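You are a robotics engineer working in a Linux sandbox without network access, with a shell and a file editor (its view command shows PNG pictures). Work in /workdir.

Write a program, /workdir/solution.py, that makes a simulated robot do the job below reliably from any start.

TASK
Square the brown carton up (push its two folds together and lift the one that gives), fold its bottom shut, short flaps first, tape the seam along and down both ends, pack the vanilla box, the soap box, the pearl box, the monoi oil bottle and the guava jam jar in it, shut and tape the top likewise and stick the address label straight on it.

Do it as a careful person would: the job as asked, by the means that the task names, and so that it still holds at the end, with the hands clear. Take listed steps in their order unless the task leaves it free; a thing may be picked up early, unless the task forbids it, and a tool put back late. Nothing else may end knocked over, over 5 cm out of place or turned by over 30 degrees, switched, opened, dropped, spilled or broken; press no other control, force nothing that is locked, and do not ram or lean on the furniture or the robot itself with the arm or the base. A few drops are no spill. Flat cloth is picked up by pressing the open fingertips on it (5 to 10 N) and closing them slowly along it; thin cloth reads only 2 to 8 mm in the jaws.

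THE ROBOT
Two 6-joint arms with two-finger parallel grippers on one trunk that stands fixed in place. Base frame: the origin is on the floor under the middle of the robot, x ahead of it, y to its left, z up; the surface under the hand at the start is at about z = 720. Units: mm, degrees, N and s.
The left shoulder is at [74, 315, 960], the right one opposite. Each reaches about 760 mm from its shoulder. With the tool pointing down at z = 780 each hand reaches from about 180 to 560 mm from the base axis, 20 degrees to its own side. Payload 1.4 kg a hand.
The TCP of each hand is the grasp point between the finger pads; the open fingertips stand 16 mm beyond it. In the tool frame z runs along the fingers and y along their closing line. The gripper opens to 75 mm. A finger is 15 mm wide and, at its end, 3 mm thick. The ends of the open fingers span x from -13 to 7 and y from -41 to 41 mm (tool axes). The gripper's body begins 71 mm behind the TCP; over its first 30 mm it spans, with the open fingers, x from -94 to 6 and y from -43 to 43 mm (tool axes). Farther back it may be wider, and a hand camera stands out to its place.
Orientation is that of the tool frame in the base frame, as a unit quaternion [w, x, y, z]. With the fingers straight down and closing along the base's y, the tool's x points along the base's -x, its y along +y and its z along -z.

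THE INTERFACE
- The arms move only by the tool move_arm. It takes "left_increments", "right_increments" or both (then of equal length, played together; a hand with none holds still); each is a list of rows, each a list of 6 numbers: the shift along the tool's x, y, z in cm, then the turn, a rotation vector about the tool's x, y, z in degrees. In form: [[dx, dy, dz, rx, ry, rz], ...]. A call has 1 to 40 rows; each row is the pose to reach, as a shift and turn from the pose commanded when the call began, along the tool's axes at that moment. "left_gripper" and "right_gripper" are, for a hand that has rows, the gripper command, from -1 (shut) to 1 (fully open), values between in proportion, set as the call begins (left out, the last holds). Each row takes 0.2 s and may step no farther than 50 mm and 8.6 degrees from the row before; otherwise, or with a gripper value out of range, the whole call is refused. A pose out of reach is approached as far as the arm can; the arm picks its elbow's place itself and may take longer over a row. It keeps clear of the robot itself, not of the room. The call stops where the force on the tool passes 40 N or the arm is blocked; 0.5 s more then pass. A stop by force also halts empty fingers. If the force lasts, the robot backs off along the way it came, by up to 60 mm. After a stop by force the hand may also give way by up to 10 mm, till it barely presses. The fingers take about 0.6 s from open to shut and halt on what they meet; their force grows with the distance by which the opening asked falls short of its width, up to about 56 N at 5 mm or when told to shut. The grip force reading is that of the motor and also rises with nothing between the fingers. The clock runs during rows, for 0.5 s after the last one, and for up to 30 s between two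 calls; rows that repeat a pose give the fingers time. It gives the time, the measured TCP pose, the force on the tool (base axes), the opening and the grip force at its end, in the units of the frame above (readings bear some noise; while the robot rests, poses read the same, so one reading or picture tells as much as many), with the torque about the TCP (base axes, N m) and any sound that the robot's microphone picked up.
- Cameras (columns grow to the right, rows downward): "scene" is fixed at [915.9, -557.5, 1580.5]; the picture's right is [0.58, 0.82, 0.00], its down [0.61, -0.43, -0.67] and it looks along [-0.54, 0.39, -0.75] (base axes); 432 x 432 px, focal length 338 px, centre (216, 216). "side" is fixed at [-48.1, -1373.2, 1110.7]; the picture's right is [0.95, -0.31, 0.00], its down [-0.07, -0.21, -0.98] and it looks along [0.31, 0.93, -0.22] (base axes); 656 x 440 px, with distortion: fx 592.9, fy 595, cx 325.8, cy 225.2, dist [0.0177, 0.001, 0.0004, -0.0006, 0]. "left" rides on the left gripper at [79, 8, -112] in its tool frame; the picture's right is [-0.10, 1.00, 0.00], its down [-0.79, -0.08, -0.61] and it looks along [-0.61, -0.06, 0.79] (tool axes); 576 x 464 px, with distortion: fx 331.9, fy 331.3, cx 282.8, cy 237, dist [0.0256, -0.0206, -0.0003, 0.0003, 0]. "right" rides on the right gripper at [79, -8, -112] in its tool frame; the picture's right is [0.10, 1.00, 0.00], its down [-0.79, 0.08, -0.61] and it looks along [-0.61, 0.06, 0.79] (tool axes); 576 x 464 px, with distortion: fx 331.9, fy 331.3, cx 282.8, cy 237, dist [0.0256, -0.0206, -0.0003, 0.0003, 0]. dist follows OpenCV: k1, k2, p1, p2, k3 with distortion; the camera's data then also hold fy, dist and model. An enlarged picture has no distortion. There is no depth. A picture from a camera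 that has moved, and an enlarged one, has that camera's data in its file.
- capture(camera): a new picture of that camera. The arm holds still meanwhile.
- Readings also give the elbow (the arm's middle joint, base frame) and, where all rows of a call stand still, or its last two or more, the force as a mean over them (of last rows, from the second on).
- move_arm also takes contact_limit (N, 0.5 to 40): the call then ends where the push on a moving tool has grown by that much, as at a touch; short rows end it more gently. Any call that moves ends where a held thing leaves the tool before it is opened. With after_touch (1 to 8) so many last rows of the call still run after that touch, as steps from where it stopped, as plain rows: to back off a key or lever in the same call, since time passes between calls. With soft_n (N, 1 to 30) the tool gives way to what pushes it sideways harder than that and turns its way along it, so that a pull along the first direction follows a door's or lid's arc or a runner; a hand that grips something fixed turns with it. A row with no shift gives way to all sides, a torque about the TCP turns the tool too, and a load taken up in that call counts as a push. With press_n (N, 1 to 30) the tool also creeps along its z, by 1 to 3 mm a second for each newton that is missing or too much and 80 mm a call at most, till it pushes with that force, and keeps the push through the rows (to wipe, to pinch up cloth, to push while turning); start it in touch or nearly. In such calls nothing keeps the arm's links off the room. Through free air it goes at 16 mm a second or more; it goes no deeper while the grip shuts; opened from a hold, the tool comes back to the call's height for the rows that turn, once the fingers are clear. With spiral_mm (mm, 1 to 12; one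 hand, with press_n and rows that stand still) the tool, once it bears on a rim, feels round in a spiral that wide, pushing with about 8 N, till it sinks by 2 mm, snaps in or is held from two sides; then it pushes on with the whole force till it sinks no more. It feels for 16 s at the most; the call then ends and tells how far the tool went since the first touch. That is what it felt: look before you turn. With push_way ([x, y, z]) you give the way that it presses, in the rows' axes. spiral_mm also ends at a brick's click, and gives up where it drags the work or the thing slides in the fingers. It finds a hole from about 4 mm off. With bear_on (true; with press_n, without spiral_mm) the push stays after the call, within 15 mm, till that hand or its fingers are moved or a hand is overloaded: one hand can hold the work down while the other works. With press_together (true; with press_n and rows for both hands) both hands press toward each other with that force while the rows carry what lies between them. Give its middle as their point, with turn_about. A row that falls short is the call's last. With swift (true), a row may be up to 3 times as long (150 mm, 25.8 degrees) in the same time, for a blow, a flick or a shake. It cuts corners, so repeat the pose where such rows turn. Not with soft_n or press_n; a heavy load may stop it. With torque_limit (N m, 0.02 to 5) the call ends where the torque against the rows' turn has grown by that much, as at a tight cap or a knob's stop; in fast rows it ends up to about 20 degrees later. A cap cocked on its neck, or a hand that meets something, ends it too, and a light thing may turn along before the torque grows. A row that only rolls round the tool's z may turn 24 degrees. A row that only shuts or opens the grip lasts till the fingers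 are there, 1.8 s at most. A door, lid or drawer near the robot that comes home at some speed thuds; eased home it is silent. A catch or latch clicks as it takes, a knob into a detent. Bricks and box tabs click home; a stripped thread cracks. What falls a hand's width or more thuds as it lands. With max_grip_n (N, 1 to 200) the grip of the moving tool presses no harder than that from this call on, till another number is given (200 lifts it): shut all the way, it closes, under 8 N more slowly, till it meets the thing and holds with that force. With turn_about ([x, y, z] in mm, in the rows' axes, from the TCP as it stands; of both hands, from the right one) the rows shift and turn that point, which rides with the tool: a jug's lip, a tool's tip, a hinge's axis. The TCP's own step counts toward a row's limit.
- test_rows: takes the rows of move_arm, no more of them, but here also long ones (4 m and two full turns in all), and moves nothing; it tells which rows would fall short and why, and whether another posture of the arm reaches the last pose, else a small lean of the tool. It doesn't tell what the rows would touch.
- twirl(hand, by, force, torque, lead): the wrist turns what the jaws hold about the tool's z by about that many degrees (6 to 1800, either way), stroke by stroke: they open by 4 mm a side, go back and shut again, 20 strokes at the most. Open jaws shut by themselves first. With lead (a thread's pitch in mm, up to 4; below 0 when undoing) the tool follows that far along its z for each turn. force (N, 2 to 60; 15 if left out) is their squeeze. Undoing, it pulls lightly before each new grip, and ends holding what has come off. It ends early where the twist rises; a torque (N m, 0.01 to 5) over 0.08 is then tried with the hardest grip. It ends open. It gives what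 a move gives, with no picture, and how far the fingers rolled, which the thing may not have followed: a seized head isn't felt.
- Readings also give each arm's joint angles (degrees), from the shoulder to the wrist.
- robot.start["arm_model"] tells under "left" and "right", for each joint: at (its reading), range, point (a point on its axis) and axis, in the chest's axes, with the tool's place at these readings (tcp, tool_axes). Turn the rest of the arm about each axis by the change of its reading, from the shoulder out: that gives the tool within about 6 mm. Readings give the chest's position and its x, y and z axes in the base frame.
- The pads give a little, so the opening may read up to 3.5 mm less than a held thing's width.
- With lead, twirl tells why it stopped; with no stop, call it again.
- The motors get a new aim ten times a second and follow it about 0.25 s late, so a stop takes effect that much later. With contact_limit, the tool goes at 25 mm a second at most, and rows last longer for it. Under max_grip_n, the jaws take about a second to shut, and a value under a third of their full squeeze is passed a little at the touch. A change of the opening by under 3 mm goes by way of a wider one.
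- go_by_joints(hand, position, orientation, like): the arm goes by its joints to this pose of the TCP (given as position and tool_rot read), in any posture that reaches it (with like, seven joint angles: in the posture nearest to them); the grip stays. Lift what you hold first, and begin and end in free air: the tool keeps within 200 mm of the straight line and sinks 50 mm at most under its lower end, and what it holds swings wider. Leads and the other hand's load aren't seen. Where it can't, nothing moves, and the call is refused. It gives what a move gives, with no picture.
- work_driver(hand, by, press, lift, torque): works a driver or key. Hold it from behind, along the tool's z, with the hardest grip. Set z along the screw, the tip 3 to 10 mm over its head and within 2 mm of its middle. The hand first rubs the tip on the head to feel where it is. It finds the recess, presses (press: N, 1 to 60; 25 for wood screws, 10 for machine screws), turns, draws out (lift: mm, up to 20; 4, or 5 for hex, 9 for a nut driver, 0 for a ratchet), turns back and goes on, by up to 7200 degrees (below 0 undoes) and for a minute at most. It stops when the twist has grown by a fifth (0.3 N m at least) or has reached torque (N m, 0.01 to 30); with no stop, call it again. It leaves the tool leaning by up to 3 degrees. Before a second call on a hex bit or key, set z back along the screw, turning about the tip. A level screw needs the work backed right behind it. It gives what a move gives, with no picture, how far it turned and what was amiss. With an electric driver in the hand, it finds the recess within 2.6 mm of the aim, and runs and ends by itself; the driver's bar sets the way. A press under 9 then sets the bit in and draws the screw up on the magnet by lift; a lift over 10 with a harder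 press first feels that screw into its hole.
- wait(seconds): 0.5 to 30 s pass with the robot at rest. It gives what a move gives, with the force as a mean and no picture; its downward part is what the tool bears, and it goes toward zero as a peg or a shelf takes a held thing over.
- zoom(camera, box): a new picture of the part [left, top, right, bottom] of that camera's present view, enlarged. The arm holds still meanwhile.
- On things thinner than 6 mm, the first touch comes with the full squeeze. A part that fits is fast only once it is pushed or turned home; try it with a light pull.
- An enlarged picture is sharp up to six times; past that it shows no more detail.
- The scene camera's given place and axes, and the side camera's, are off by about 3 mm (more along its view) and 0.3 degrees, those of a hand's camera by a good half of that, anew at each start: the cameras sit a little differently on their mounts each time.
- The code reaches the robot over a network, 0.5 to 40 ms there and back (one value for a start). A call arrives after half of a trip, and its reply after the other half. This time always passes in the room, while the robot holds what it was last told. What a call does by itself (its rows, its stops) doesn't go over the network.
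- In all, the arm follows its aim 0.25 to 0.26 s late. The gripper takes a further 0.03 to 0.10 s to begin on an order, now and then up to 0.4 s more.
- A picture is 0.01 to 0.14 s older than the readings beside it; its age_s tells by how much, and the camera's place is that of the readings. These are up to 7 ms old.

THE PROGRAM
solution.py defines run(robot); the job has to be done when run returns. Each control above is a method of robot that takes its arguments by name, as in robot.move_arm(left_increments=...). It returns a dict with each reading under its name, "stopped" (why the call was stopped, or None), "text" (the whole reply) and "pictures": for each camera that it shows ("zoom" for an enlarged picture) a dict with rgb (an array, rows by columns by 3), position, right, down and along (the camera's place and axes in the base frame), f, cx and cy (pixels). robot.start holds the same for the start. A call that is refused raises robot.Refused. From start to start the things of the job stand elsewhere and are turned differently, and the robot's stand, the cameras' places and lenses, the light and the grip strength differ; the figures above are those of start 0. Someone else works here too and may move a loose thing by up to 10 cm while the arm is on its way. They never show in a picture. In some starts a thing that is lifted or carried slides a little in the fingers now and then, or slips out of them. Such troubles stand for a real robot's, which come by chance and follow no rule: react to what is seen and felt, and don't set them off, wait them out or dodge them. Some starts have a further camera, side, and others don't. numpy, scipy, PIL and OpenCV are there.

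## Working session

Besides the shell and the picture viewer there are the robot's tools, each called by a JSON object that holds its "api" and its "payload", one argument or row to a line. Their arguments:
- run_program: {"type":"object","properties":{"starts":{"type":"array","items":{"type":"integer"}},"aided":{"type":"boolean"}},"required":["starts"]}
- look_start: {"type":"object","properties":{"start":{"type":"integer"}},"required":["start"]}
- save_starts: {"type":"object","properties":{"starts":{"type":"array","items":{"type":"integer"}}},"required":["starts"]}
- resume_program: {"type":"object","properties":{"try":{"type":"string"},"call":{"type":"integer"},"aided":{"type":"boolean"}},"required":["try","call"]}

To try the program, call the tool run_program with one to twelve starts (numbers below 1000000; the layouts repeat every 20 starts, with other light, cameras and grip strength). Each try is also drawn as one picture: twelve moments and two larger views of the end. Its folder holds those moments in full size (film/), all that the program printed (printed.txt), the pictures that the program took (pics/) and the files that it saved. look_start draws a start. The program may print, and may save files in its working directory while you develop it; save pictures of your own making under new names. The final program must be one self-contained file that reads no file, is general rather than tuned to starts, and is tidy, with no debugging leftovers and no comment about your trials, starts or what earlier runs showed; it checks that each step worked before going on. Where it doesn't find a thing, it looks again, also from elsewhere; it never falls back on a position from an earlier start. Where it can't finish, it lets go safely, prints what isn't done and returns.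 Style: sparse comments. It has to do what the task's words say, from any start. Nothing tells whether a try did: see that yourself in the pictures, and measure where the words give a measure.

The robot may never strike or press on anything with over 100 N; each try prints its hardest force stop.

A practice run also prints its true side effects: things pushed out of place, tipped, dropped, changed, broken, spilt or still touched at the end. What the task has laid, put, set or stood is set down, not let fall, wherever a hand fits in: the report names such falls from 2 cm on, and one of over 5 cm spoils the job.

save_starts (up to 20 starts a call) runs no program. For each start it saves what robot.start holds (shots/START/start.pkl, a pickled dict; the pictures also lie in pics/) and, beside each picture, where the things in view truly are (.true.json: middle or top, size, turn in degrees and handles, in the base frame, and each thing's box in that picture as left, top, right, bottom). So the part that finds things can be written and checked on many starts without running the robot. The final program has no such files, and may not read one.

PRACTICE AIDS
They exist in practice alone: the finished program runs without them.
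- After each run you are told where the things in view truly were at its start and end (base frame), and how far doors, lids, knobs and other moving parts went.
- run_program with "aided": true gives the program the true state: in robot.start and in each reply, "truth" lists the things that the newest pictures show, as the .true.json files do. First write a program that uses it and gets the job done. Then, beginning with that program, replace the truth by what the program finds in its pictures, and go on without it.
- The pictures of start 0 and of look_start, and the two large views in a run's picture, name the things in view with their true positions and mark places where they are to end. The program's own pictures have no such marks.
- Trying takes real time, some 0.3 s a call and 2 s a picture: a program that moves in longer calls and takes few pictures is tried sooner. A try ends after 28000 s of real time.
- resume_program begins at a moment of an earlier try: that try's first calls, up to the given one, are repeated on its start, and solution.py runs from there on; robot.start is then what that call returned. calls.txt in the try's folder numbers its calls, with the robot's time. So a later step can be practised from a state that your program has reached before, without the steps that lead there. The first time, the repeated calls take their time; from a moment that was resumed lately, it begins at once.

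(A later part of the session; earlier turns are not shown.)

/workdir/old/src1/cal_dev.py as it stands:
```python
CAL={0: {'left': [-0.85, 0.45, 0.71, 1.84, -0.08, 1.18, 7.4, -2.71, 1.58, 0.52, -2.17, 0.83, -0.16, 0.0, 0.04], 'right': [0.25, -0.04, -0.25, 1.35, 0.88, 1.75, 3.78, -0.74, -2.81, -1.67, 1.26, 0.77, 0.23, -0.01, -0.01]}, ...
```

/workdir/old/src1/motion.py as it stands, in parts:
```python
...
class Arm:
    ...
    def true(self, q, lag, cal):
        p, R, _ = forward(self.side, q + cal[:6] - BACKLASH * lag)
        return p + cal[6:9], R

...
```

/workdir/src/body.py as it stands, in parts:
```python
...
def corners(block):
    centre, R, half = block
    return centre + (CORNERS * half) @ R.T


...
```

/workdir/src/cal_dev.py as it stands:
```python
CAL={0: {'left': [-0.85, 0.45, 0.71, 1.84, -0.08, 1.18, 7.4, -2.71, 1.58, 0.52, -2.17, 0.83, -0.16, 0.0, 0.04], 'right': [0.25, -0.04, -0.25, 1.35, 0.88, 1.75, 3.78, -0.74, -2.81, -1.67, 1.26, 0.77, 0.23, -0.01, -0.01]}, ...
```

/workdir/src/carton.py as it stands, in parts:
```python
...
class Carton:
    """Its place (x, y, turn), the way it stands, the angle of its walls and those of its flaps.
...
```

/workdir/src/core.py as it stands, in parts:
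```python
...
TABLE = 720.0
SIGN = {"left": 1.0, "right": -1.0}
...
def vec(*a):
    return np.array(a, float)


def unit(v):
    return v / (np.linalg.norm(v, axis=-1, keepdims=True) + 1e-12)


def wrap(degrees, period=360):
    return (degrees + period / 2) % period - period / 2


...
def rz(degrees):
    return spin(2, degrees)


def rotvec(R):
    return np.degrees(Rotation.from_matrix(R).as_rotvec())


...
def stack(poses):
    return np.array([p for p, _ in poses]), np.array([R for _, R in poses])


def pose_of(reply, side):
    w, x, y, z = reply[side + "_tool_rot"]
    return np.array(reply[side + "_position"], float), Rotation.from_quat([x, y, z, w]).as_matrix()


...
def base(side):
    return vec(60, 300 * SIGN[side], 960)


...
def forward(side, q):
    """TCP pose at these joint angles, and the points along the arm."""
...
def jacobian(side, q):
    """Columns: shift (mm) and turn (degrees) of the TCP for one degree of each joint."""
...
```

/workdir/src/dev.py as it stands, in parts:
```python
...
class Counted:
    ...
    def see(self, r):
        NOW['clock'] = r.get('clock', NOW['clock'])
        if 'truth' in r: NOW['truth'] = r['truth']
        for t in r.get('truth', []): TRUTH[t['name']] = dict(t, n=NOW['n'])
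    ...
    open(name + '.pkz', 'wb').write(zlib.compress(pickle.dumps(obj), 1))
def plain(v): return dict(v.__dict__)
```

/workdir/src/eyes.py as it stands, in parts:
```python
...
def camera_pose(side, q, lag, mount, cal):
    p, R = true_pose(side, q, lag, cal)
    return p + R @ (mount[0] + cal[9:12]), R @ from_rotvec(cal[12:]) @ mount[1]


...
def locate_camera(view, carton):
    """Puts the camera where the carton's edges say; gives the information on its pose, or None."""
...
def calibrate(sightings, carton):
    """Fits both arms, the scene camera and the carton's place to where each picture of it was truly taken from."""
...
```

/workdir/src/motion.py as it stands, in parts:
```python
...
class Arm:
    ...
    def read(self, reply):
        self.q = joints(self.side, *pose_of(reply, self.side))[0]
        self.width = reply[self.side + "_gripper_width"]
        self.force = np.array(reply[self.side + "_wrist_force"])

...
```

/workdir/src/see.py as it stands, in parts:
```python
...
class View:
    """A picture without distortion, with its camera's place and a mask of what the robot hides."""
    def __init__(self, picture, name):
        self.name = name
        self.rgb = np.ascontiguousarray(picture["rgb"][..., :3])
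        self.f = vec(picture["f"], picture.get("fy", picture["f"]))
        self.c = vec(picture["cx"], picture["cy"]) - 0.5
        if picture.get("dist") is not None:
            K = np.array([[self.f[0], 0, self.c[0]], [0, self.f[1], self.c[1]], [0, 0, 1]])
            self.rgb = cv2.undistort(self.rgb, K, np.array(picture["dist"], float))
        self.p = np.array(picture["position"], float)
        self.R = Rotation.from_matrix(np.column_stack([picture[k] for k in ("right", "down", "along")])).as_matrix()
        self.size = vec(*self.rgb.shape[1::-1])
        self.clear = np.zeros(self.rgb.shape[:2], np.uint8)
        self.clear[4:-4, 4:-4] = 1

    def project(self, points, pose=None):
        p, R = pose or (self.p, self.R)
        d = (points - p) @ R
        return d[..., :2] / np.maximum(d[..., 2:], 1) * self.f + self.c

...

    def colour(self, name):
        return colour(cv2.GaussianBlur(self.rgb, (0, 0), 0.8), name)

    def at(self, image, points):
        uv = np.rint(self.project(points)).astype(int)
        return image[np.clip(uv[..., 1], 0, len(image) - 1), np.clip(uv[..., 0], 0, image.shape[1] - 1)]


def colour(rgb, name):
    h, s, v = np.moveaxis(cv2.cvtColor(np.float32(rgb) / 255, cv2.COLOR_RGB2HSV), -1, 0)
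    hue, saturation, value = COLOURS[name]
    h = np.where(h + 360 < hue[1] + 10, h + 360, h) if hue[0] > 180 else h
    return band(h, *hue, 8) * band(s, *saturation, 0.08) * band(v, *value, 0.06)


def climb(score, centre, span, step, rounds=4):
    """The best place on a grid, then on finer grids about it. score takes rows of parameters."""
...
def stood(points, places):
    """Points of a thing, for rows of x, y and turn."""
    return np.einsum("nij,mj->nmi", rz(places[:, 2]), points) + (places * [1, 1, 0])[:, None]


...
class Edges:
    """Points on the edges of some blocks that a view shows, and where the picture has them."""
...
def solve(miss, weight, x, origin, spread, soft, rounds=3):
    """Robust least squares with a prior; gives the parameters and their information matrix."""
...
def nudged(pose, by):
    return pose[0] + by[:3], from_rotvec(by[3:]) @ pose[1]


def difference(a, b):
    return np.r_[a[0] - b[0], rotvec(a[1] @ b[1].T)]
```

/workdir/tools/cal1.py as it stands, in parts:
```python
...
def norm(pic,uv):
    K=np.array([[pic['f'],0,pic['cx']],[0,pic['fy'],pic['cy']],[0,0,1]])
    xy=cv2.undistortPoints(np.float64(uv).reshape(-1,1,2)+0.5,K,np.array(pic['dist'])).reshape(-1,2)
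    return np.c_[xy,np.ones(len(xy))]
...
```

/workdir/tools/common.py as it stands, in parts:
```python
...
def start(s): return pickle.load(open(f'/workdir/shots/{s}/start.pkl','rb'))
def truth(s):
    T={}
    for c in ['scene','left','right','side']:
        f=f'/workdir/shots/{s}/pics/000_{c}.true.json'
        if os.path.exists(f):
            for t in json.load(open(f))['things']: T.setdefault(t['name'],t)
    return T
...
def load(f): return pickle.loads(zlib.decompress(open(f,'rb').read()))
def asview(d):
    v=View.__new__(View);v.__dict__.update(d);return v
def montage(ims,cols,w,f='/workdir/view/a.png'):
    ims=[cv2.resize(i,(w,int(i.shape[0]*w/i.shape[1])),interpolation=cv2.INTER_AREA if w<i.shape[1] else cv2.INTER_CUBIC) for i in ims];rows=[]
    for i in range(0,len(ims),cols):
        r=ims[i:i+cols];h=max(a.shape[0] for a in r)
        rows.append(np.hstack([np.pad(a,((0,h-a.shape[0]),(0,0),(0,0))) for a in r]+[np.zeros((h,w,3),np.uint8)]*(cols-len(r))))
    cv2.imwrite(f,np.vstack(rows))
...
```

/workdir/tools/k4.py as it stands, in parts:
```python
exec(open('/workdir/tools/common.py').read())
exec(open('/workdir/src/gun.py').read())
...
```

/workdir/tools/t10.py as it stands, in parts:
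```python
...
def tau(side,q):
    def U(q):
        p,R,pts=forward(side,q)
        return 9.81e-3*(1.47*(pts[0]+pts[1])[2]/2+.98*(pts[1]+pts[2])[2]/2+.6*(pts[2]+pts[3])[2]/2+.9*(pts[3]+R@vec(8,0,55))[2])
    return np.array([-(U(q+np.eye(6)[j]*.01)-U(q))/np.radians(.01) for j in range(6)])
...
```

```bash
cd /workdir
ls runs/0{17,18,19,20,29,30,31,36}*/pics/*right.png runs/0{17,18,19,20,29,30,31,36}*/*.jpg 2>/dev/null | tr '\n' ' ' | cut -c1-3000; grep -l "handsnap(g" runs/*/solution.py | while read f; do awk '/^def run\(/{f=1} f' $f | grep -q handsnap && echo $f; done
```

```text
runs/017_start0/pics/000_right.png runs/017_start0/pics/005_right.png runs/017_start0/pics/008_right.png runs/017_start0/pics/010_right.png runs/017_start0/pics/013_right.png runs/017_start0/s01_gun.jpg runs/017_start0/s02_gun.jpg runs/017_start0/s03_poster.jpg runs/017_start0/s04_h.jpg runs/017_start0/s05_h.jpg runs/017_start0/s06_h.jpg runs/017_start0/s07_h.jpg runs/018_start0/pics/000_right.png runs/019_start0/pics/000_right.png runs/019_start0/s01_grasp.jpg runs/019_start0/s02_up.jpg runs/019_start0/s03_over.jpg runs/020_start0/s01_press.jpg runs/020_start0/s02_pull.jpg runs/020_start0/s03_lift.jpg runs/020_start0/s04_lift.jpg runs/020_start0/s05_lean.jpg runs/020_start0/s06_lean.jpg runs/020_start0/s07_lean.jpg runs/020_start0/s08_lean.jpg runs/020_start0/s09_off.jpg runs/020_start0/s10_end.jpg runs/029_start0/s01_wall.jpg runs/029_start0/s02_wall2.jpg runs/029_start0/s03_edge.jpg runs/029_start0/s04_top.jpg runs/029_start0/s05_lift.jpg runs/029_start0/s06_lift.jpg runs/030_start0/s01_on.jpg runs/030_start0/s02_on.jpg runs/030_start0/s03_r1.jpg runs/030_start0/s04_r1.jpg runs/030_start0/s05_r2.jpg runs/030_start0/s06_r2.jpg runs/030_start0/s07_lift.jpg runs/030_start0/s08_lift.jpg runs/031_start0/pics/148_right.png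 runs/031_start0/s01_free.jpg runs/031_start0/s02_h.jpg runs/031_start0/s03_45.jpg runs/031_start0/s04_45.jpg runs/031_start0/s05_60.jpg runs/031_start0/s06_60.jpg runs/031_start0/s07_75.jpg runs/031_start0/s08_75.jpg runs/036_start0/s01_a.jpg 
runs/017_start0/solution.py
runs/031_start0/solution.py
runs/038_start0/solution.py
```

```bash
cd /workdir && python3 - <<'EOF'
exec(open('tools/common.py').read())
fs=['031_start0/s02_h.jpg','017_start0/s04_h.jpg','017_start0/s06_h.jpg','017_start0/s03_poster.jpg','035_start0/'+sorted(os.listdir('runs/035_start0'))[-3],'031_start0/s01_free.jpg']
fs[4]=sorted(glob.glob('runs/035_start0/s*_c.jpg'))[0][5:]
montage([cv2.imread('runs/'+f) for f in fs],3,576)
EOF
```

```text
(no output)
```

View /workdir/view/a.png

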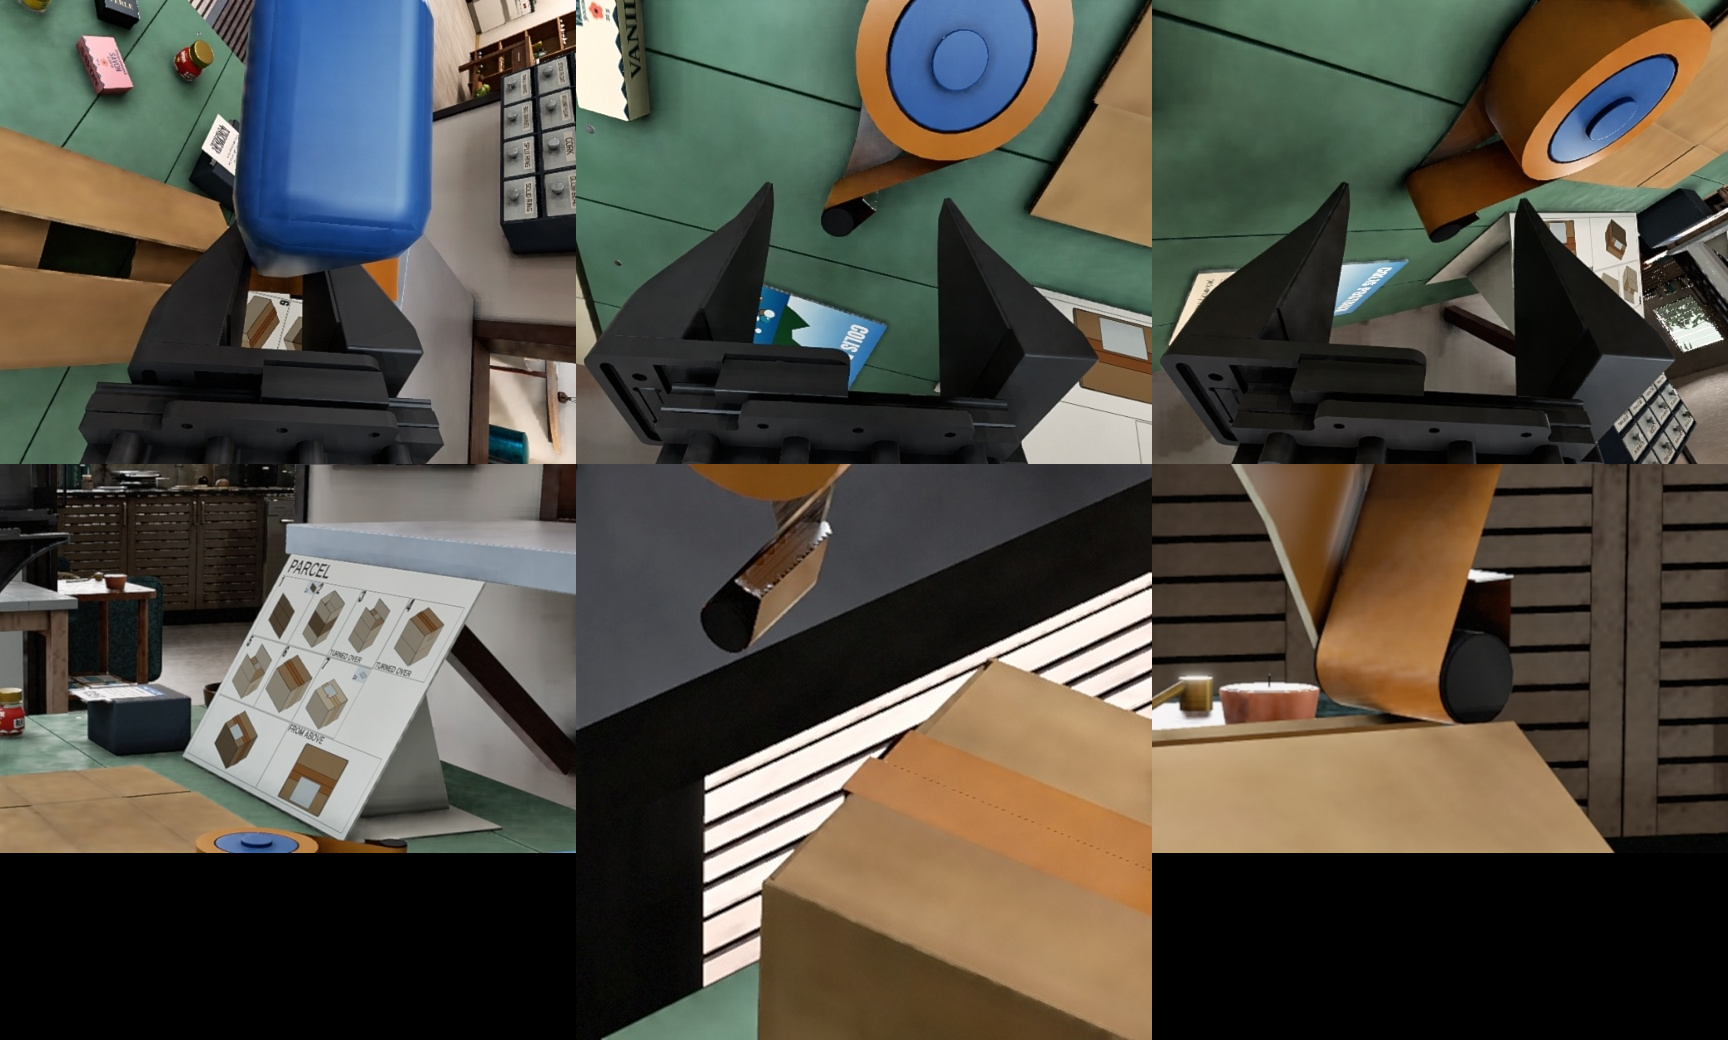

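```bash
cd /workdir && cat > tools/t13.py <<'EOF'
exec(open('tools/common.py').read())
V,T,place=load(glob.glob('runs/043*/survey.pkz')[0]);V=[asview(d) for d in V]
c=Carton(place);S=[]
for i in [0]+list(range(3,8))+list(range(10,15)):
    v=V[i];given=(v.p,v.R);S.append((v,given,locate_camera(v,c)))
cal,fix,c2=calibrate(S,c)
for i,v in enumerate(V):
    if v.name in SIGN: v.p,v.R=camera_pose(v.name,*v.state,cal[v.name])
    else: v.p,v.R=nudged(S[0][1],fix)
pickle.dump([v.__dict__ for v in V],open('view/V0.pkl','wb'))
t=truth(0)
def rect(v,o,u,w,n=70,k=3):
    s=np.arange(-n,n,1/k);P=o+s[None,:,None]*u+s[:,None,None]*w
    im=cv2.remap(v.rgb,np.float32(v.project(P)),None,cv2.INTER_CUBIC)[:,:,::-1].copy()
    for g in range(-n,n,10):
        for h in range(-n,n,10): cv2.circle(im,((g+n)*k,(h+n)*k),1+(g==0 and h==0)*2,(255,0,255),-1)
    return im
def side(v,name):
    o=vec(*t[name]['centre'][:2],760);d=unit((o-v.p)*[1,1,0]);return rect(v,o,np.cross(d,Z),-Z)
ims=[side(V[1],'monoi oil bottle'),side(V[1],'guava jam jar'),rect(V[9],vec(444,419,786),-Y,-X),rect(V[9],vec(565,295,795),-Y,-X),
     rect(V[15],vec(424,-371,773)+rz(10)@vec(37.5,8.5,0),rz(10)@-Y,rz(10)@-X),rect(V[2],vec(424,-371,765)+rz(10)@vec(-90,-17,0),rz(10)@-Y,rz(10)@-X),
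     rect(V[1],vec(242,315,798),-Y,-X),rect(V[15],vec(424,-371,773)+rz(10)@vec(120,-30,0),rz(10)@-Y,rz(10)@-X)]
montage(ims,4,420)
EOF
python3 tools/t13.py
```

```text
(no output)
```

View /workdir/view/a.png

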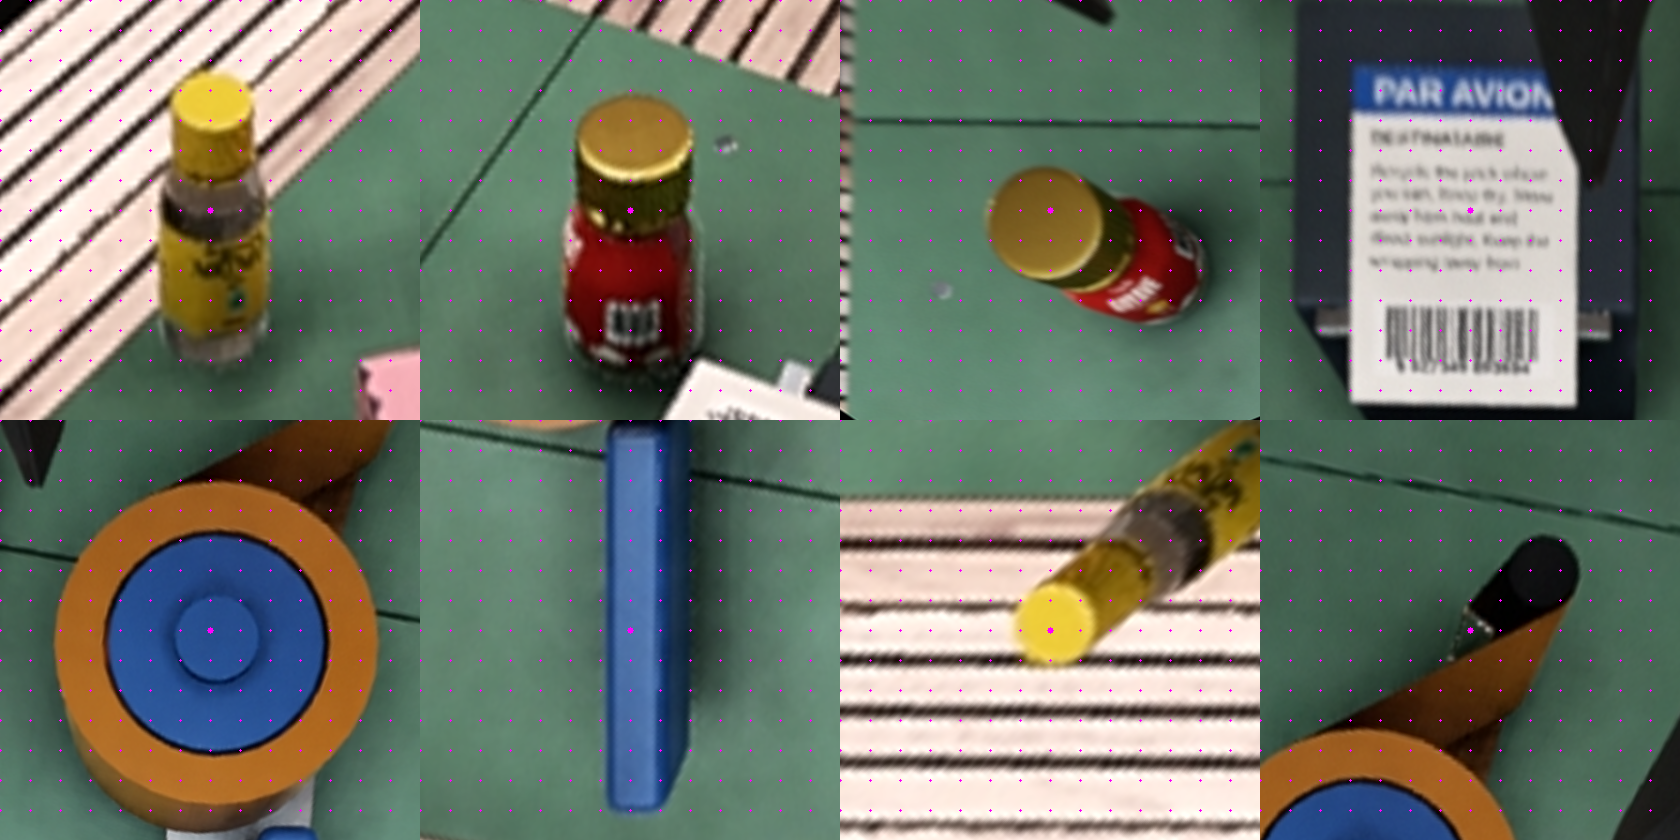

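```bash
cd /workdir && cat > src/things.py <<'EOF'


# The loose things

def slab(size, centre):
    return corners((vec(*centre), np.eye(3), vec(*size) / 2))


def drum(radius, low, high, x=0.0, y=0.0):
    ring = rz(np.arange(0, 360, 22.5)) @ X * radius * 1.012 + vec(x, y, 0)
    return np.vstack([ring + z * Z for z in {low, high}])


class Kind:
    """What a thing looks like, as convex parts of one colour each, and the blocks that it fills; z = 0 is its foot."""

    def __init__(self, parts, solids, period):
        self.parts, self.solids, self.period = parts, solids, period
        self.size = vec(*solids[0][0])

    def blocks(self, place):
        return [(vec(*place[:2], TABLE) + rz(place[2]) @ centre, rz(place[2]), vec(*size) / 2) for size, centre in self.solids]


def packet(shade, size):
    solid = size, (0, 0, size[2] / 2)
    return Kind([(shade, slab((*size[:2], 0), (0, 0, size[2]))), ("other", slab(*solid))], [solid], 90 if size[0] == size[1] else 180)


HANDLE = (133, 22, 32), (-86.5, -17, 29)
KINDS = {
    "vanilla box": packet("white", (130, 36, 26)),
    "soap box": packet("pink", (72, 46, 28)),
    "pearl box": packet("dark", (52, 52, 35)),
    "monoi oil bottle": Kind([("yellow", drum(13.5, 61, 78)), ("yellow", drum(13.5, 78, 78)), ("other", np.vstack([drum(18, 3, 48), drum(13.5, 78, 78)]))],
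                             [((36, 36, 78), (0, 0, 39))], 0),
    "guava jam jar": Kind([("gold", drum(19, 48, 66)), ("warm", np.vstack([drum(23, 4, 38), drum(19, 66, 66)])), ("red", drum(23, 4, 40))],
                          [((46, 46, 66), (0, 0, 33))], 0),
    "label": Kind([("white", slab((98, 76, 0), (-8, 0, 75))), ("blue", slab((16, 76, 0), (49, 0, 75)))],
                  [((140, 116, 74), (26, 0, 37)), ((114, 76, 2), (0, 0, 75))], 360),
    "tape gun": Kind([("blue", drum(37, 53, 53, 37.5, 8.5)), ("blue", slab(*HANDLE)), ("tape", drum(54, 5, 53, 37.5, 8.5))],
                     [HANDLE, ((100, 100, 58), (37.5, 8.5, 29)), ((70, 60, 54), (120, -33, 27))], 360),
}
GOODS = list(KINDS)[:5]
COMPASS = (rz(np.arange(7, 360, 15)) @ X)[:, :2]


def contrast(view, shade, points, reach):
    """How well the outline of a convex part has its colour within and not without: the sum and what of it is seen."""
    uv = view.project(points)
    ring = np.take_along_axis(uv, (uv @ COMPASS.T).argmax(1)[..., None], 1)
    edge = np.roll(ring, -1, 1) - ring
    length = np.linalg.norm(edge, axis=2)
    out = unit(edge[..., ::-1] * [1, -1])[:, :, None] * reach
    line = ring[:, :, None] + edge[:, :, None] * np.linspace(0.1, 0.9, 5)[:, None]
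    image = view.soft(shade, 0.5 * reach)
    inner, outer = (cv2.remap(image, np.float32(line + k * out).reshape(len(uv), -1, 2), None, cv2.INTER_LINEAR) for k in (-1, 1))
    seen = inner[..., 1] * outer[..., 1] * np.repeat(length / (5 * length.sum(1, keepdims=True) + 1e-9), 5, 1)
    return ((inner[..., 0] - outer[..., 0]) * seen).sum(1), seen.sum(1)


def likeness(views, parts, stand, reach):
    """For each trial pose, how well all parts show in all views; stand puts a part's points there."""
    total, seen = 0, 0.5
    for shade, points in parts:
        points = stand(points)
        for view in views:
            scale = view.scale(points.reshape(-1, 3).mean(0))
            value, share = contrast(view, shade, points, np.clip(round(2 * reach * scale) / 2, 1.5, 14))
            total, seen = total + value, seen + share
    return total / np.maximum(seen, 0.8 * len(parts))


def find(views, name, around, span):
    """The best place (x, y, turn) for a thing within span of around, and how well it fits there."""
    kind = KINDS[name]
    around, span = vec(*around), np.minimum(span, (1e3, 1e3, kind.period / 2))
    shade, points = kind.parts[0]
    middle = points[points[:, 2] > points[:, 2].max() - 1].mean(0) + TABLE * Z
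    probes = middle + 0.6 * (points[points[:, 2] > points[:, 2].max() - 1] + TABLE * Z - middle)
    steps = [np.arange(-np.floor(s / d), np.floor(s / d) + 1) * d for s, d in zip(span, (7, 7, 8 if kind.size[0] > 60 else 15))]
    grid = around + np.stack(np.meshgrid(*steps), -1).reshape(-1, 3)
    spots = stood(probes[::max(len(probes) // 4, 1)], grid)
    filled = np.max([v.at(v.soft(shade, 2).prod(-1), spots).mean(1) for v in views], 0)
    grid = grid[np.argsort(-filled)[:min((filled > 0.3).sum(), 4000)]]
    views = [v for v in views if len(grid) and v.at(v.clear, stood(middle[None], grid)).any()]
    if not views:
        return around, 0.0

    def score(reach):
        return lambda places: likeness(views, kind.parts, lambda points: stood(points + TABLE * Z, places), reach)

    place = grid[score(5)(grid).argmax()]
    turn = 3 * (kind.period > 0)
    place = climb(score(3), place, (4, 4, 2 * turn), (2, 2, 3), 1)[0]
    place = climb(score(1.5), place, (2, 2, turn), (1, 1, 1.5), 3)[0]
    return place, score(2.5)(place[None])[0]
EOF
python3 - <<'EOF'
import re
s=open('/workdir/src/see.py').read()
s=s.replace('''    def colour(self, name):
        return colour(cv2.GaussianBlur(self.rgb, (0, 0), 0.8), name)
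''','''    def colour(self, name):
        return colour(cv2.GaussianBlur(self.rgb, (0, 0), 0.8), name)

    def soft(self, name, blur):
        """A blurred map of a colour, and beside it the mask."""
        if (name, blur) not in self.maps:
            self.maps[name, blur] = np.dstack([cv2.GaussianBlur(self.colour(name), (0, 0), blur), np.float32(self.clear)])
        return self.maps[name, blur]
''').replace("        self.clear[4:-4, 4:-4] = 1\n","        self.clear[4:-4, 4:-4] = 1\n        self.maps = {}\n")
s=s.replace('''def colour(rgb, name):
''','''def colour(rgb, name):
    if name == "other":
        return 1 - colour(rgb, "table")
''').replace('''    "red":''','''    "warm": ((340, 430), (0.4, 2), (0.08, 2)),
    "red":''').replace("h = np.where(h + 360 < hue[1] + 10, h + 360, h) if hue[0] > 180 else h","h = np.where(h + 360 < hue[1] + 10, h + 360, h) if 360 < hue[1] < 500 else h")
open('/workdir/src/see.py','w').write(s)
s=open('/workdir/tools/common.py').read()
s=s.replace("v.__dict__.update(d);return v","v.__dict__.update(d);v.maps={};return v")
s+='''GUNS={0:(424,-371,10),1:(374,-421,10),5:(435,-401,17)}
def trueplace(T,name):
    t=T.get({'label':'address label','tape gun':'blue tape gun'}.get(name,name))
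    return None if t is None else vec(*t['centre'][:2],t['yaw']+90*(name=='label'))
def drawthing(im,v,name,place,col=(0,255,255)):
    for sh,pts in KINDS[name].parts: cv2.polylines(im,[cv2.convexHull(np.int32(8*v.project(stood(pts+TABLE*Z,place[None])[0])))],True,col,1,cv2.LINE_AA,3)
'''
open('/workdir/tools/common.py','w').write(s)
EOF
sed -i 's/def plain(v): return dict(v.__dict__)/def plain(v): return dict(v.__dict__, maps={})/' src/dev.py
cat > tools/t14.py <<'EOF'
exec(open('tools/common.py').read());exec(open('src/cal_dev.py').read())
V=[asview(d) for d in pickle.load(open('view/V0.pkl','rb'))];T=truth(0);T['blue tape gun']=dict(centre=[424,-371],yaw=10)
for old in (0,1):
  if old:
    for v in V:
        if v.name in SIGN: v.p,v.R=camera_pose(v.name,*v.state,np.array(CAL[0][v.name]))
  for name in KINDS:
    tp=trueplace(T,name);out=[];t=time.time()
    for i in (1,8,9) if tp[1]>0 else (2,15,16):
        pl,q=find([V[i]],name,(400,np.sign(tp[1])*400,0),(250,220,180));e=pl-tp;e[2]=wrap(e[2],KINDS[name].period or 1e-3)
        out.append('%d %s %.2f'%(i,e,q))
    print(name,out,'%.1f'%(time.time()-t))
EOF
python3 tools/t14.py
```

```text
vanilla box ['2 [ 0.2 -1.4 -0.5] 0.66', '15 [-2.7 -4.2 -0.1] 0.67', '16 [-3.4 -4.   0. ] 0.65'] 1.8
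soap box ['1 [ 1.6 -0.2  1.1] 0.54', '8 [-6.9  5.6 -1.8] 0.68', '9 [117.9 275.1  39.8] 0.16'] 1.5
pearl box ['1 [0.  2.8 0. ] 0.34', '8 [-6.8  1.2 -1.1] 0.40', '9 [ 224.8 -136.   -35.8] 0.19'] 0.8
monoi oil bottle ['1 [ 1.3 -0.7  0. ] 0.46', '8 [  86.3 -129.3    0. ] 0.09', '9 [195.2 102.9   0. ] 0.39'] 0.4
guava jam jar ['1 [ 1.7 -0.6  0. ] 0.43', '8 [  23.5 -240.6    0. ] 0.04', '9 [-4.5  2.1  0. ] 0.47'] 0.7
label ['1 [1.5 0.2 0.2] 0.60', '8 [-11.4   1.6  -1.6] 0.27', '9 [-7.9  2.2 -0.4] 0.55'] 2.4
tape gun ['2 [-4.2 -0.4  1.6] 0.30', '15 [-3.6 -2.8 -0.1] 0.60', '16 [  5.1  32.5 -59.6] 0.08'] 2.7
vanilla box ['2 [ 0.2 -1.4 -0.5] 0.66', '15 [ 0.6 -3.4  0.2] 0.67', '16 [ 0.5 -3.5  0.2] 0.65'] 1.4
soap box ['1 [ 1.6 -0.2  1.1] 0.54', '8 [-8.8  2.7 -1.8] 0.67', '9 [ 70.3 275.5  39.5] 0.24'] 1.2
pearl box ['1 [0.  2.8 0. ] 0.34', '8 [-9.  -1.4 -0.9] 0.40', '9 [339.5 -57.6 -36.9] 0.24'] 0.6
monoi oil bottle ['1 [ 1.3 -0.7  0. ] 0.46', '8 [  84.6 -133.     0. ] 0.09', '9 [193.6 102.4   0. ] 0.39'] 0.2
guava jam jar ['1 [ 1.7 -0.6  0. ] 0.43', '8 [ -78.8 -237.7    0. ] 0.01', '9 [-6.2  1.7  0. ] 0.47'] 0.2
label ['1 [1.5 0.2 0.2] 0.60', '8 [-12.7  -0.7  -1.6] 0.27', '9 [-9.3  1.7 -0.4] 0.55'] 2.0
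tape gun ['2 [-4.2 -0.4  1.6] 0.30', '15 [-1.1 -2.   0.6] 0.62', '16 [  60.7   40.  -159.7] 0.15'] 2.2
```

```bash
cd /workdir && cat > tools/t15.py <<'EOF'
exec(open('tools/common.py').read())
V=[asview(d) for d in pickle.load(open('view/V0.pkl','rb'))]
for i,v in enumerate(V):
    if v.name in SIGN: print(i,v.name,v.state[0].round(),v.state[1],v.state[2][0],rotvec(v.state[2][1]),v.p.round())
v=V[8];im=v.rgb[:,:,::-1].copy();T=truth(0)
ims=[]
for i in (8,9):
    v=V[i];im=v.rgb[:,:,::-1].copy()
    for n in KINDS:
        if trueplace(T,n) is not None: drawthing(im,v,n,trueplace(T,n))
    for u in Edges(v,Carton((405,35,0)).blocks()).uv: cv2.circle(im,tuple(np.int32(u)),1,(0,0,255),-1)
    ims.append(im[:350])
montage(ims,2,800)
EOF
python3 tools/t15.py
```

```text
3 left [46. 21. 94. 48. 90. -1.] [ 1.  1. -1. -1.  1.  1.] [  80.8    6.9 -112.6] [-28.4 -31.4  91.8] [265. 110. 997.]
4 left [51. 38. 73. 59. 99. 44.] [ 1.  1. -1.  1.  1.  1.] [  80.4    8.1 -112.6] [-28.5 -31.5  91.8] [242. -22. 976.]
5 left [ 43.  43.  64.  65.  83. -43.] [-1.  1. -1.  1. -1. -1.] [  79.8    6.6 -112.2] [-28.4 -31.6  91.8] [402. 106. 985.]
6 left [44. 27. 72. 72. 89. -7.] [ 1. -1.  1.  1.  1.  1.] [  80.3    7.  -112.2] [-28.4 -31.5  91.8] [ 287.  119. 1068.]
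7 left [ 57.  10.  97.  57. 102.  35.] [ 1. -1.  1. -1.  1.  1.] [  80.4    8.1 -112.7] [-28.3 -31.5  91.8] [ 157.   64. 1041.]
8 left [-6. 12. 98. 69. 90. -1.] [-1.  1.  1.  1. -1. -1.] [  80.4    8.2 -112.5] [-28.5 -31.3  91.9] [ 264.  327. 1061.]
9 left [ 2. 26. 82. 61. 96. 28.] [ 1.  1. -1. -1.  1.  1.] [  79.8    9.2 -112.6] [-28.3 -31.4  91.9] [ 364.  241. 1024.]
10 right [35. 25. 84. 65. 90. -0.] [ 1.  1. -1. -1.  1.  1.] [  78.7   -8.2 -111.7] [-30.6 -27.7  81.2] [ 288. -149. 1035.]
11 right [ 37.  38.  72.  69.  90. -39.] [ 1.  1. -1.  1.  1. -1.] [  79.    -8.1 -111.8] [-30.5 -27.8  81.2] [ 385. -162. 1010.]
12 right [40. 26. 93. 54. 97. 43.] [ 1. -1.  1. -1.  1.  1.] [  78.6   -7.7 -112.1] [-30.4 -27.7  81.2] [249. -51. 981.]
13 right [42. 12. 92. 68. 95. 30.] [ 1. -1. -1.  1. -1. -1.] [  78.8   -7.9 -112. ] [-30.5 -27.8  81.3] [ 205. -103. 1068.]
14 right [ 19.  -4. 111.  58.  77. -40.] [-1. -1.  1. -1. -1. -1.] [  78.9   -7.9 -112.1] [-30.4 -27.8  81.1] [ 276. -300. 1045.]
15 right [-9. 30. 83. 65. 90. -0.] [-1.  1. -1.  1.  1.  1.] [  78.8   -7.8 -111.7] [-30.6 -27.8  81.1] [ 339. -348. 1015.]
16 right [-36.  42.  68.  68.  90.   0.] [-1.  1. -1.  1.  1.  1.] [  78.9   -7.6 -111.8] [-30.6 -27.8  81.1] [ 325. -497.  994.]
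```

View /workdir/view/a.png

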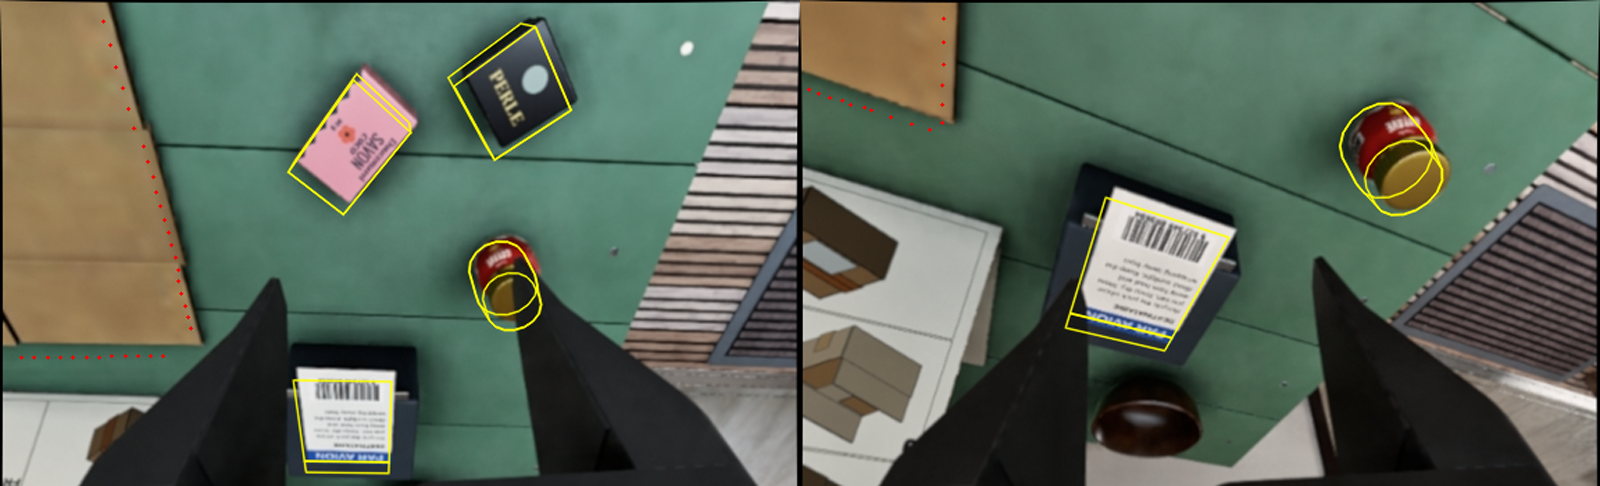

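```bash
cd /workdir && cat > tools/t16.py <<'EOF'
exec(open('tools/common.py').read())
from scipy.optimize import minimize
np.set_printoptions(precision=2)
for s in SIGN:
    M=[]
    for n in range(20):
        st=start(n);v=View(st['pictures'][s],s);p,R=pose_of(st,s);M.append(np.r_[R.T@(v.p-p),rotvec(R.T@v.R)])
    print(s,np.mean(M,0),np.std(M,0))
D,_,_=load(glob.glob('runs/043*/survey.pkz')[0]);raw=[asview(d) for d in D]
V=[asview(d) for d in pickle.load(open('view/V0.pkl','rb'))];T=truth(0);T['blue tape gun']=dict(centre=[424,-371],yaw=10)
c=Carton((405,35,0));out=[]
for i,v in enumerate(V):
    if v.name not in SIGN: continue
    p0=(v.p,v.R);given=(raw[i].p,raw[i].R)
    if i in (8,9,15,16):
        names=[n for n in KINDS if v.at(v.clear,vec(*trueplace(T,n)[:2],750))] 
        if i==16:names=['vanilla box']
        x=np.zeros(6)
        for reach in (9,5,3,2):
            def f(x):
                v.p,v.R=nudged(p0,x*[1,1,1,.2,.2,.2])
                e=sum(contrast(v,sh,stood(pts+TABLE*Z,trueplace(T,n)[None]),reach)[0][0] for n in names for sh,pts in KINDS[n].parts)
                e+=6*contrast(v,'card',stood(np.vstack([slab((280,410,0),(0,-85,731)),slab((280,410,0),(0,-85,722))]),c.place[None]),reach)[0][0]
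                return -e+1e-4*(x**2).sum()
            x=minimize(f,x,method='Powell',options=dict(xtol=.05,ftol=1e-4)).x
        f(x);H=None
    else: H=locate_camera(v,c)
    print(i,v.name,v.state[0].round(),'vs cal',difference((v.p,v.R),p0),'vs given',difference((v.p,v.R),given))
    out.append((i,v.name,v.state,(v.p,v.R),H))
pickle.dump(out,open('view/poses0.pkl','wb'))
EOF
python3 tools/t16.py
```

```text
left [  79.12    8.08 -112.41  -28.44  -31.36   91.76] [0.98 0.84 0.15 0.09 0.06 0.07]
right [  78.88   -7.79 -111.98  -30.57  -27.73   81.13] [0.25 0.2  0.16 0.08 0.06 0.06]
3 left [46. 21. 94. 48. 90. -1.] vs cal [ 0.82 -0.84  0.66 -0.12  0.08  0.07] vs given [ 3.81  3.87 -1.24  1.84  2.23  2.01]
4 left [51. 38. 73. 59. 99. 44.] vs cal [-0.28 -1.73 -0.26  0.16 -0.01  0.39] vs given [ 5.71  1.19 -3.25  2.26  1.64  2.32]
5 left [ 43.  43.  64.  65.  83. -43.] vs cal [-1.69 -0.06  0.35  0.02 -0.1   0.22] vs given [ 1.33  7.41 -1.84  2.17  2.1   2.15]
6 left [44. 27. 72. 72. 89. -7.] vs cal [-0.56 -1.43  0.03  0.01  0.11  0.32] vs given [ 2.68  3.04 -0.64  2.1   2.17  2.26]
7 left [ 57.  10.  97.  57. 102.  35.] vs cal [-2.34 -1.4  -1.11 -0.03 -0.06  0.19] vs given [ 3.16  2.5  -4.29  2.09  1.44  2.1 ]
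8 left [-6. 12. 98. 69. 90. -1.] vs cal [ 3.93 -7.97  7.31 -0.02 -0.16  1.67] vs given [  7.41 -11.64   7.94  -0.04   2.76   3.58]
9 left [ 2. 26. 82. 61. 96. 28.] vs cal [ 2.86 -2.01  3.32 -0.5  -0.35  0.22] vs given [ 7.14 -4.49  1.4  -0.37  2.41  2.15]
10 right [35. 25. 84. 65. 90. -0.] vs cal [ 0.23  0.06 -0.04 -0.05  0.03  0.21] vs given [ 0.1   2.05 -0.54 -1.32  0.3  -1.63]
11 right [ 37.  38.  72.  69.  90. -39.] vs cal [-0.23 -0.75 -0.52  0.02 -0.15  0.18] vs given [-1.58 -0.54 -0.33 -1.26  0.05 -1.59]
12 right [40. 26. 93. 54. 97. 43.] vs cal [-0.21 -1.2   0.03 -0.08  0.    0.08] vs given [ 2.09  1.   -2.44 -1.32  0.08 -1.78]
13 right [42. 12. 92. 68. 95. 30.] vs cal [-1.56 -1.9  -0.51 -0.01 -0.23  0.15] vs given [-0.02  0.41 -2.3  -1.2  -0.14 -1.74]
14 right [ 19.  -4. 111.  58.  77. -40.] vs cal [ 0.7  -1.46  0.32  0.1   0.1   0.38] vs given [-1.55 -0.38 -0.06 -0.74  1.2  -1.55]
15 right [-9. 30. 83. 65. 90. -0.] vs cal [3.84 1.5  1.24 0.22 0.29 0.45] vs given [ 5.05  5.35  0.81 -0.6   1.38 -1.34]
16 right [-36.  42.  68.  68.  90.   0.] vs cal [ 4.37  4.22  0.08 -0.12  0.15  0.12] vs given [ 6.82  8.54 -0.47 -0.34  1.48 -1.68]
```

```bash
cd /workdir && cat > tools/t17.py <<'EOF'
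exec(open('tools/common.py').read())
np.set_printoptions(precision=2)
exec('def tau'+open('tools/t10.py').read().split('def tau')[1].split('sets=[]')[0])
NEW=pickle.load(open('view/poses0.pkl','rb'));D=pickle.load(open('runs/006_start0/true.pkl','rb'))
for side in SIGN:
  rows=[]
  for a in D:
    if a[0]==side and a[8][:3].max()<1.2:
        _,qm,q,qprev,p,R,pt,Rt,sd=a;rows.append((qm,np.sign(q-qprev),R,np.r_[pt-p,rotvec(Rt@R.T)],1,'old'))
  for i,s,(q,lag,mount),(pc,Rc),H in NEW:
    if s==side:
        p,R,_=forward(s,q);Rt=Rc@mount[1].T;pt=pc-Rt@mount[0];rows.append((q,lag,R,np.r_[pt-p,rotvec(Rt@R.T)],1 if H is not None else .6,i))
  for name in ['base','flex','flex+arm','flex+tool','flex+tilt','flex+scale','flex+arm-shift']:
    A=[];b=[];w0=[]
    for q,lag,R,e,wt,tag in rows:
        J=jacobian(side,q);cp=R@vec(79,8*SIGN[side],-112);p=forward(side,q)[0];R1=rz(-SIGN[side]*q[0])
        cols=[J,np.r_[np.eye(3),0*R],np.r_[R,0*R],np.r_[np.cross(R.T,-cp).T*np.pi/180,R]];pr=[3]*6+[.01 if '-shift' in name else 20]*3+[20 if 'tool' in name else 2]*3+[.2]*3
        if 'arm' in name: cols.append(np.r_[R1,0*R]);pr+=[20]*3
        if 'tilt' in name: cols.append(np.r_[np.cross(np.eye(3),p-base(side)).T*np.pi/180,np.eye(3)][:,:2]);pr+=[2]*2
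        if 'scale' in name: cols.append(J[:,[0,4,5]]*(q-90*np.eye(6)[4])[[0,4,5]]/100);pr+=[2]*3
        A.append(np.hstack(cols));b.append(e+J@(lag*.07-('flex' in name)*tau(side,q)*[0,.04,.1,.32,0,0]));w0+=list(wt*vec(1,1,1,5,5,5))
    A=np.vstack(A);b=np.concatenate(b);w=w0=np.array(w0)
    for it in range(6):
        x=np.linalg.solve(A.T@(A*w[:,None]**2)+np.diag(.25/np.array(pr)**2),A.T@(b*w**2));r=(b-A@x).reshape(-1,6)
        w=w0/np.repeat(np.sqrt(1+(r[:,:3]**2).sum(1)/9),6)
    print(side,name,'%.2f'%np.median(np.linalg.norm(r[:,:3],axis=1)),x.round(1));print('      ',*[r[k].round(1) for k in(-7,-5,-2,-1)])
EOF
python3 tools/t17.py
```

```text
left base 1.75 [-0.8  0.4  0.7  1.8 -0.   1.2  7.5 -2.4  1.6  0.6 -2.   1.  -0.2 -0.   0. ]
       [ 2.2  1.1  0.1 -0.1 -0.   0. ] [ 0.9  0.7  0.4  0.2 -0.2  0.1] [ 6.3 -4.4  6.9  0.2 -0.2  1.6] [ 4.3 -2.6  3.1 -0.4 -0.5  0.1]
left flex 1.71 [-0.7  0.   0.4  1.7 -0.   1.3  8.2 -2.7  1.9  0.6 -1.8  1.2 -0.1 -0.   0. ]
       [ 2.2  1.2  0.2 -0.1 -0.1  0. ] [ 0.6  1.2  1.1  0.1 -0.3  0.1] [ 5.6 -3.9  6.7  0.2 -0.1  1.6] [ 4.  -2.   3.3 -0.4 -0.5  0.1]
left flex+arm 1.66 [-0.9  0.   0.   2.  -0.1  1.2  9.4 -1.3  0.1  0.8 -1.7  0.9 -0.1 -0.   0.   0.4 -2.7  0.1]
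       [ 1.9  1.3  0.1 -0.1 -0.1  0. ] [ 0.1  1.2  1.   0.2 -0.3  0.1] [ 3.8 -3.3  6.6  0.2 -0.   1.6] [ 2.7 -1.5  3.2 -0.4 -0.5  0.1]
left flex+tool 1.71 [-0.7  0.   0.4  1.7 -0.   1.2  8.2 -2.7  2.   0.6 -1.9  1.3 -0.1 -0.  -0. ]
       [ 2.2  1.2  0.2 -0.1 -0.1  0. ] [ 0.7  1.2  1.1  0.1 -0.3  0.1] [ 5.6 -3.9  6.7  0.2 -0.1  1.6] [ 4.  -2.1  3.3 -0.4 -0.5  0.1]
left flex+tilt 0.99 [-0.4  0.3  0.1  2.  -0.6  2.  12.2 -0.3 -1.2  0.8 -1.2 -0.3 -0.   0.1  0.   0.4 -1. ]
       [ 1.3  0.9 -0.  -0.2 -0.  -0. ] [-0.8  1.   0.2 -0.1 -0.2 -0.1] [ 1.5 -2.6  3.6  0.6  0.6  1.3] [ 0.6  0.2 -0.8  0.1  0.1 -0. ]
left flex+scale 1.75 [-0.8  0.   0.3  1.7 -0.   1.3  8.3 -2.7  1.3  0.5 -1.8  0.7 -0.1 -0.   0.   0.1  0.7  0.2]
       [ 2.1  1.2  0.2 -0.1 -0.1  0. ] [ 0.6  1.3  1.2  0.2 -0.3  0.2] [ 5.4 -4.2  6.8  0.2 -0.1  1.5] [ 3.9 -2.5  3.4 -0.4 -0.5  0. ]
left flex+arm-shift 2.03 [-1.2 -0.3  0.9  1.5 -0.1  0.9  0.   0.   0.   0.5 -2.   6.7 -0.1 -0.   0.   6.8  1.1  7.6]
       [ 2.6  0.7  0.2 -0.1 -0.  -0. ] [ 1.6  0.1  0.9  0.2 -0.3  0.1] [  8.7 -10.3   7.3   0.3  -0.    1.5] [ 5.5 -9.1  3.4 -0.3 -0.5  0.1]
right base 1.01 [ 0.2 -0.  -0.2  1.3  0.9  1.7  3.9 -0.8 -2.5 -1.5  1.1  0.7  0.2 -0.  -0. ]
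       [ 0.3 -0.7 -0.4  0.   0.  -0. ] [-0.9 -1.7 -0.4 -0.  -0.1 -0.2] [1.2 1.7 0.5 0.3 0.2 0.2] [ 0.6  4.  -0.4 -0.1  0.  -0.1]
right flex 0.97 [ 0.3 -0.4 -0.4  1.   0.9  1.8  4.4 -0.8 -1.7 -1.6  1.   0.7  0.2 -0.  -0. ]
       [ 0.1 -0.7 -0.1  0.1 -0.  -0. ] [-0.8 -1.6 -0.1  0.  -0.2 -0.2] [0.8 1.4 0.9 0.3 0.1 0.2] [ 0.   3.5  0.5 -0.2 -0.1 -0.1]
right flex+arm 1.01 [ 0.3 -0.4 -0.4  1.   0.9  1.8  4.6 -0.8 -0.9 -1.6  1.   0.6  0.2 -0.  -0.  -0.1  0.2 -0.9]
       [ 0.1 -0.7 -0.1  0.1 -0.  -0. ] [-0.8 -1.5 -0.1  0.  -0.2 -0.2] [0.7 1.3 0.9 0.3 0.1 0.2] [-0.1  3.4  0.5 -0.2 -0.1 -0.1]
right flex+tool 0.96 [ 0.3 -0.4 -0.4  1.   0.9  1.8  4.4 -0.8 -1.7 -1.6  1.1  0.8  0.2 -0.   0. ]
       [ 0.1 -0.7 -0.1  0.1 -0.  -0. ] [-0.8 -1.5 -0.1  0.  -0.2 -0.2] [0.8 1.4 0.9 0.3 0.1 0.2] [ 0.   3.6  0.5 -0.2 -0.1 -0.1]
right flex+tilt 0.94 [ 0.3  0.  -0.3  1.   0.9  1.9  4.8 -0.8 -2.1 -1.6  0.9  0.8  0.2 -0.  -0.   0.2 -0.5]
       [ 0.1 -0.7 -0.2  0.1  0.  -0. ] [-0.9 -1.4 -0.1  0.1 -0.  -0.2] [ 0.6  0.9  1.1 -0.   0.2  0.2] [-0.5  2.7  1.8 -0.7  0.1 -0.1]
right flex+scale 0.97 [ 0.3 -0.4 -0.3  1.   0.9  1.8  4.4 -0.8 -2.3 -1.6  1.   0.1  0.2 -0.  -0.  -0.   0.7  0.1]
       [ 0.1 -0.8  0.1  0.1  0.  -0. ] [-0.9 -1.5  0.1  0.1 -0.1 -0.1] [0.7 1.4 1.1 0.3 0.1 0.2] [-0.   3.6  0.6 -0.1 -0.1 -0.1]
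right flex+arm-shift 1.32 [ 0.1 -0.5 -0.7  1.4  0.9  1.6  0.  -0.  -0.  -1.7  1.   3.8  0.2 -0.  -0.   3.  -1.7 -0.5]
       [ 0.2 -0.8  0.1  0.1 -0.  -0. ] [-1.3 -1.7  0.1  0.  -0.2 -0.1] [2.7 4.2 1.1 0.3 0.1 0.2] [ 4.   7.3  0.5 -0.2 -0.1 -0.1]
```

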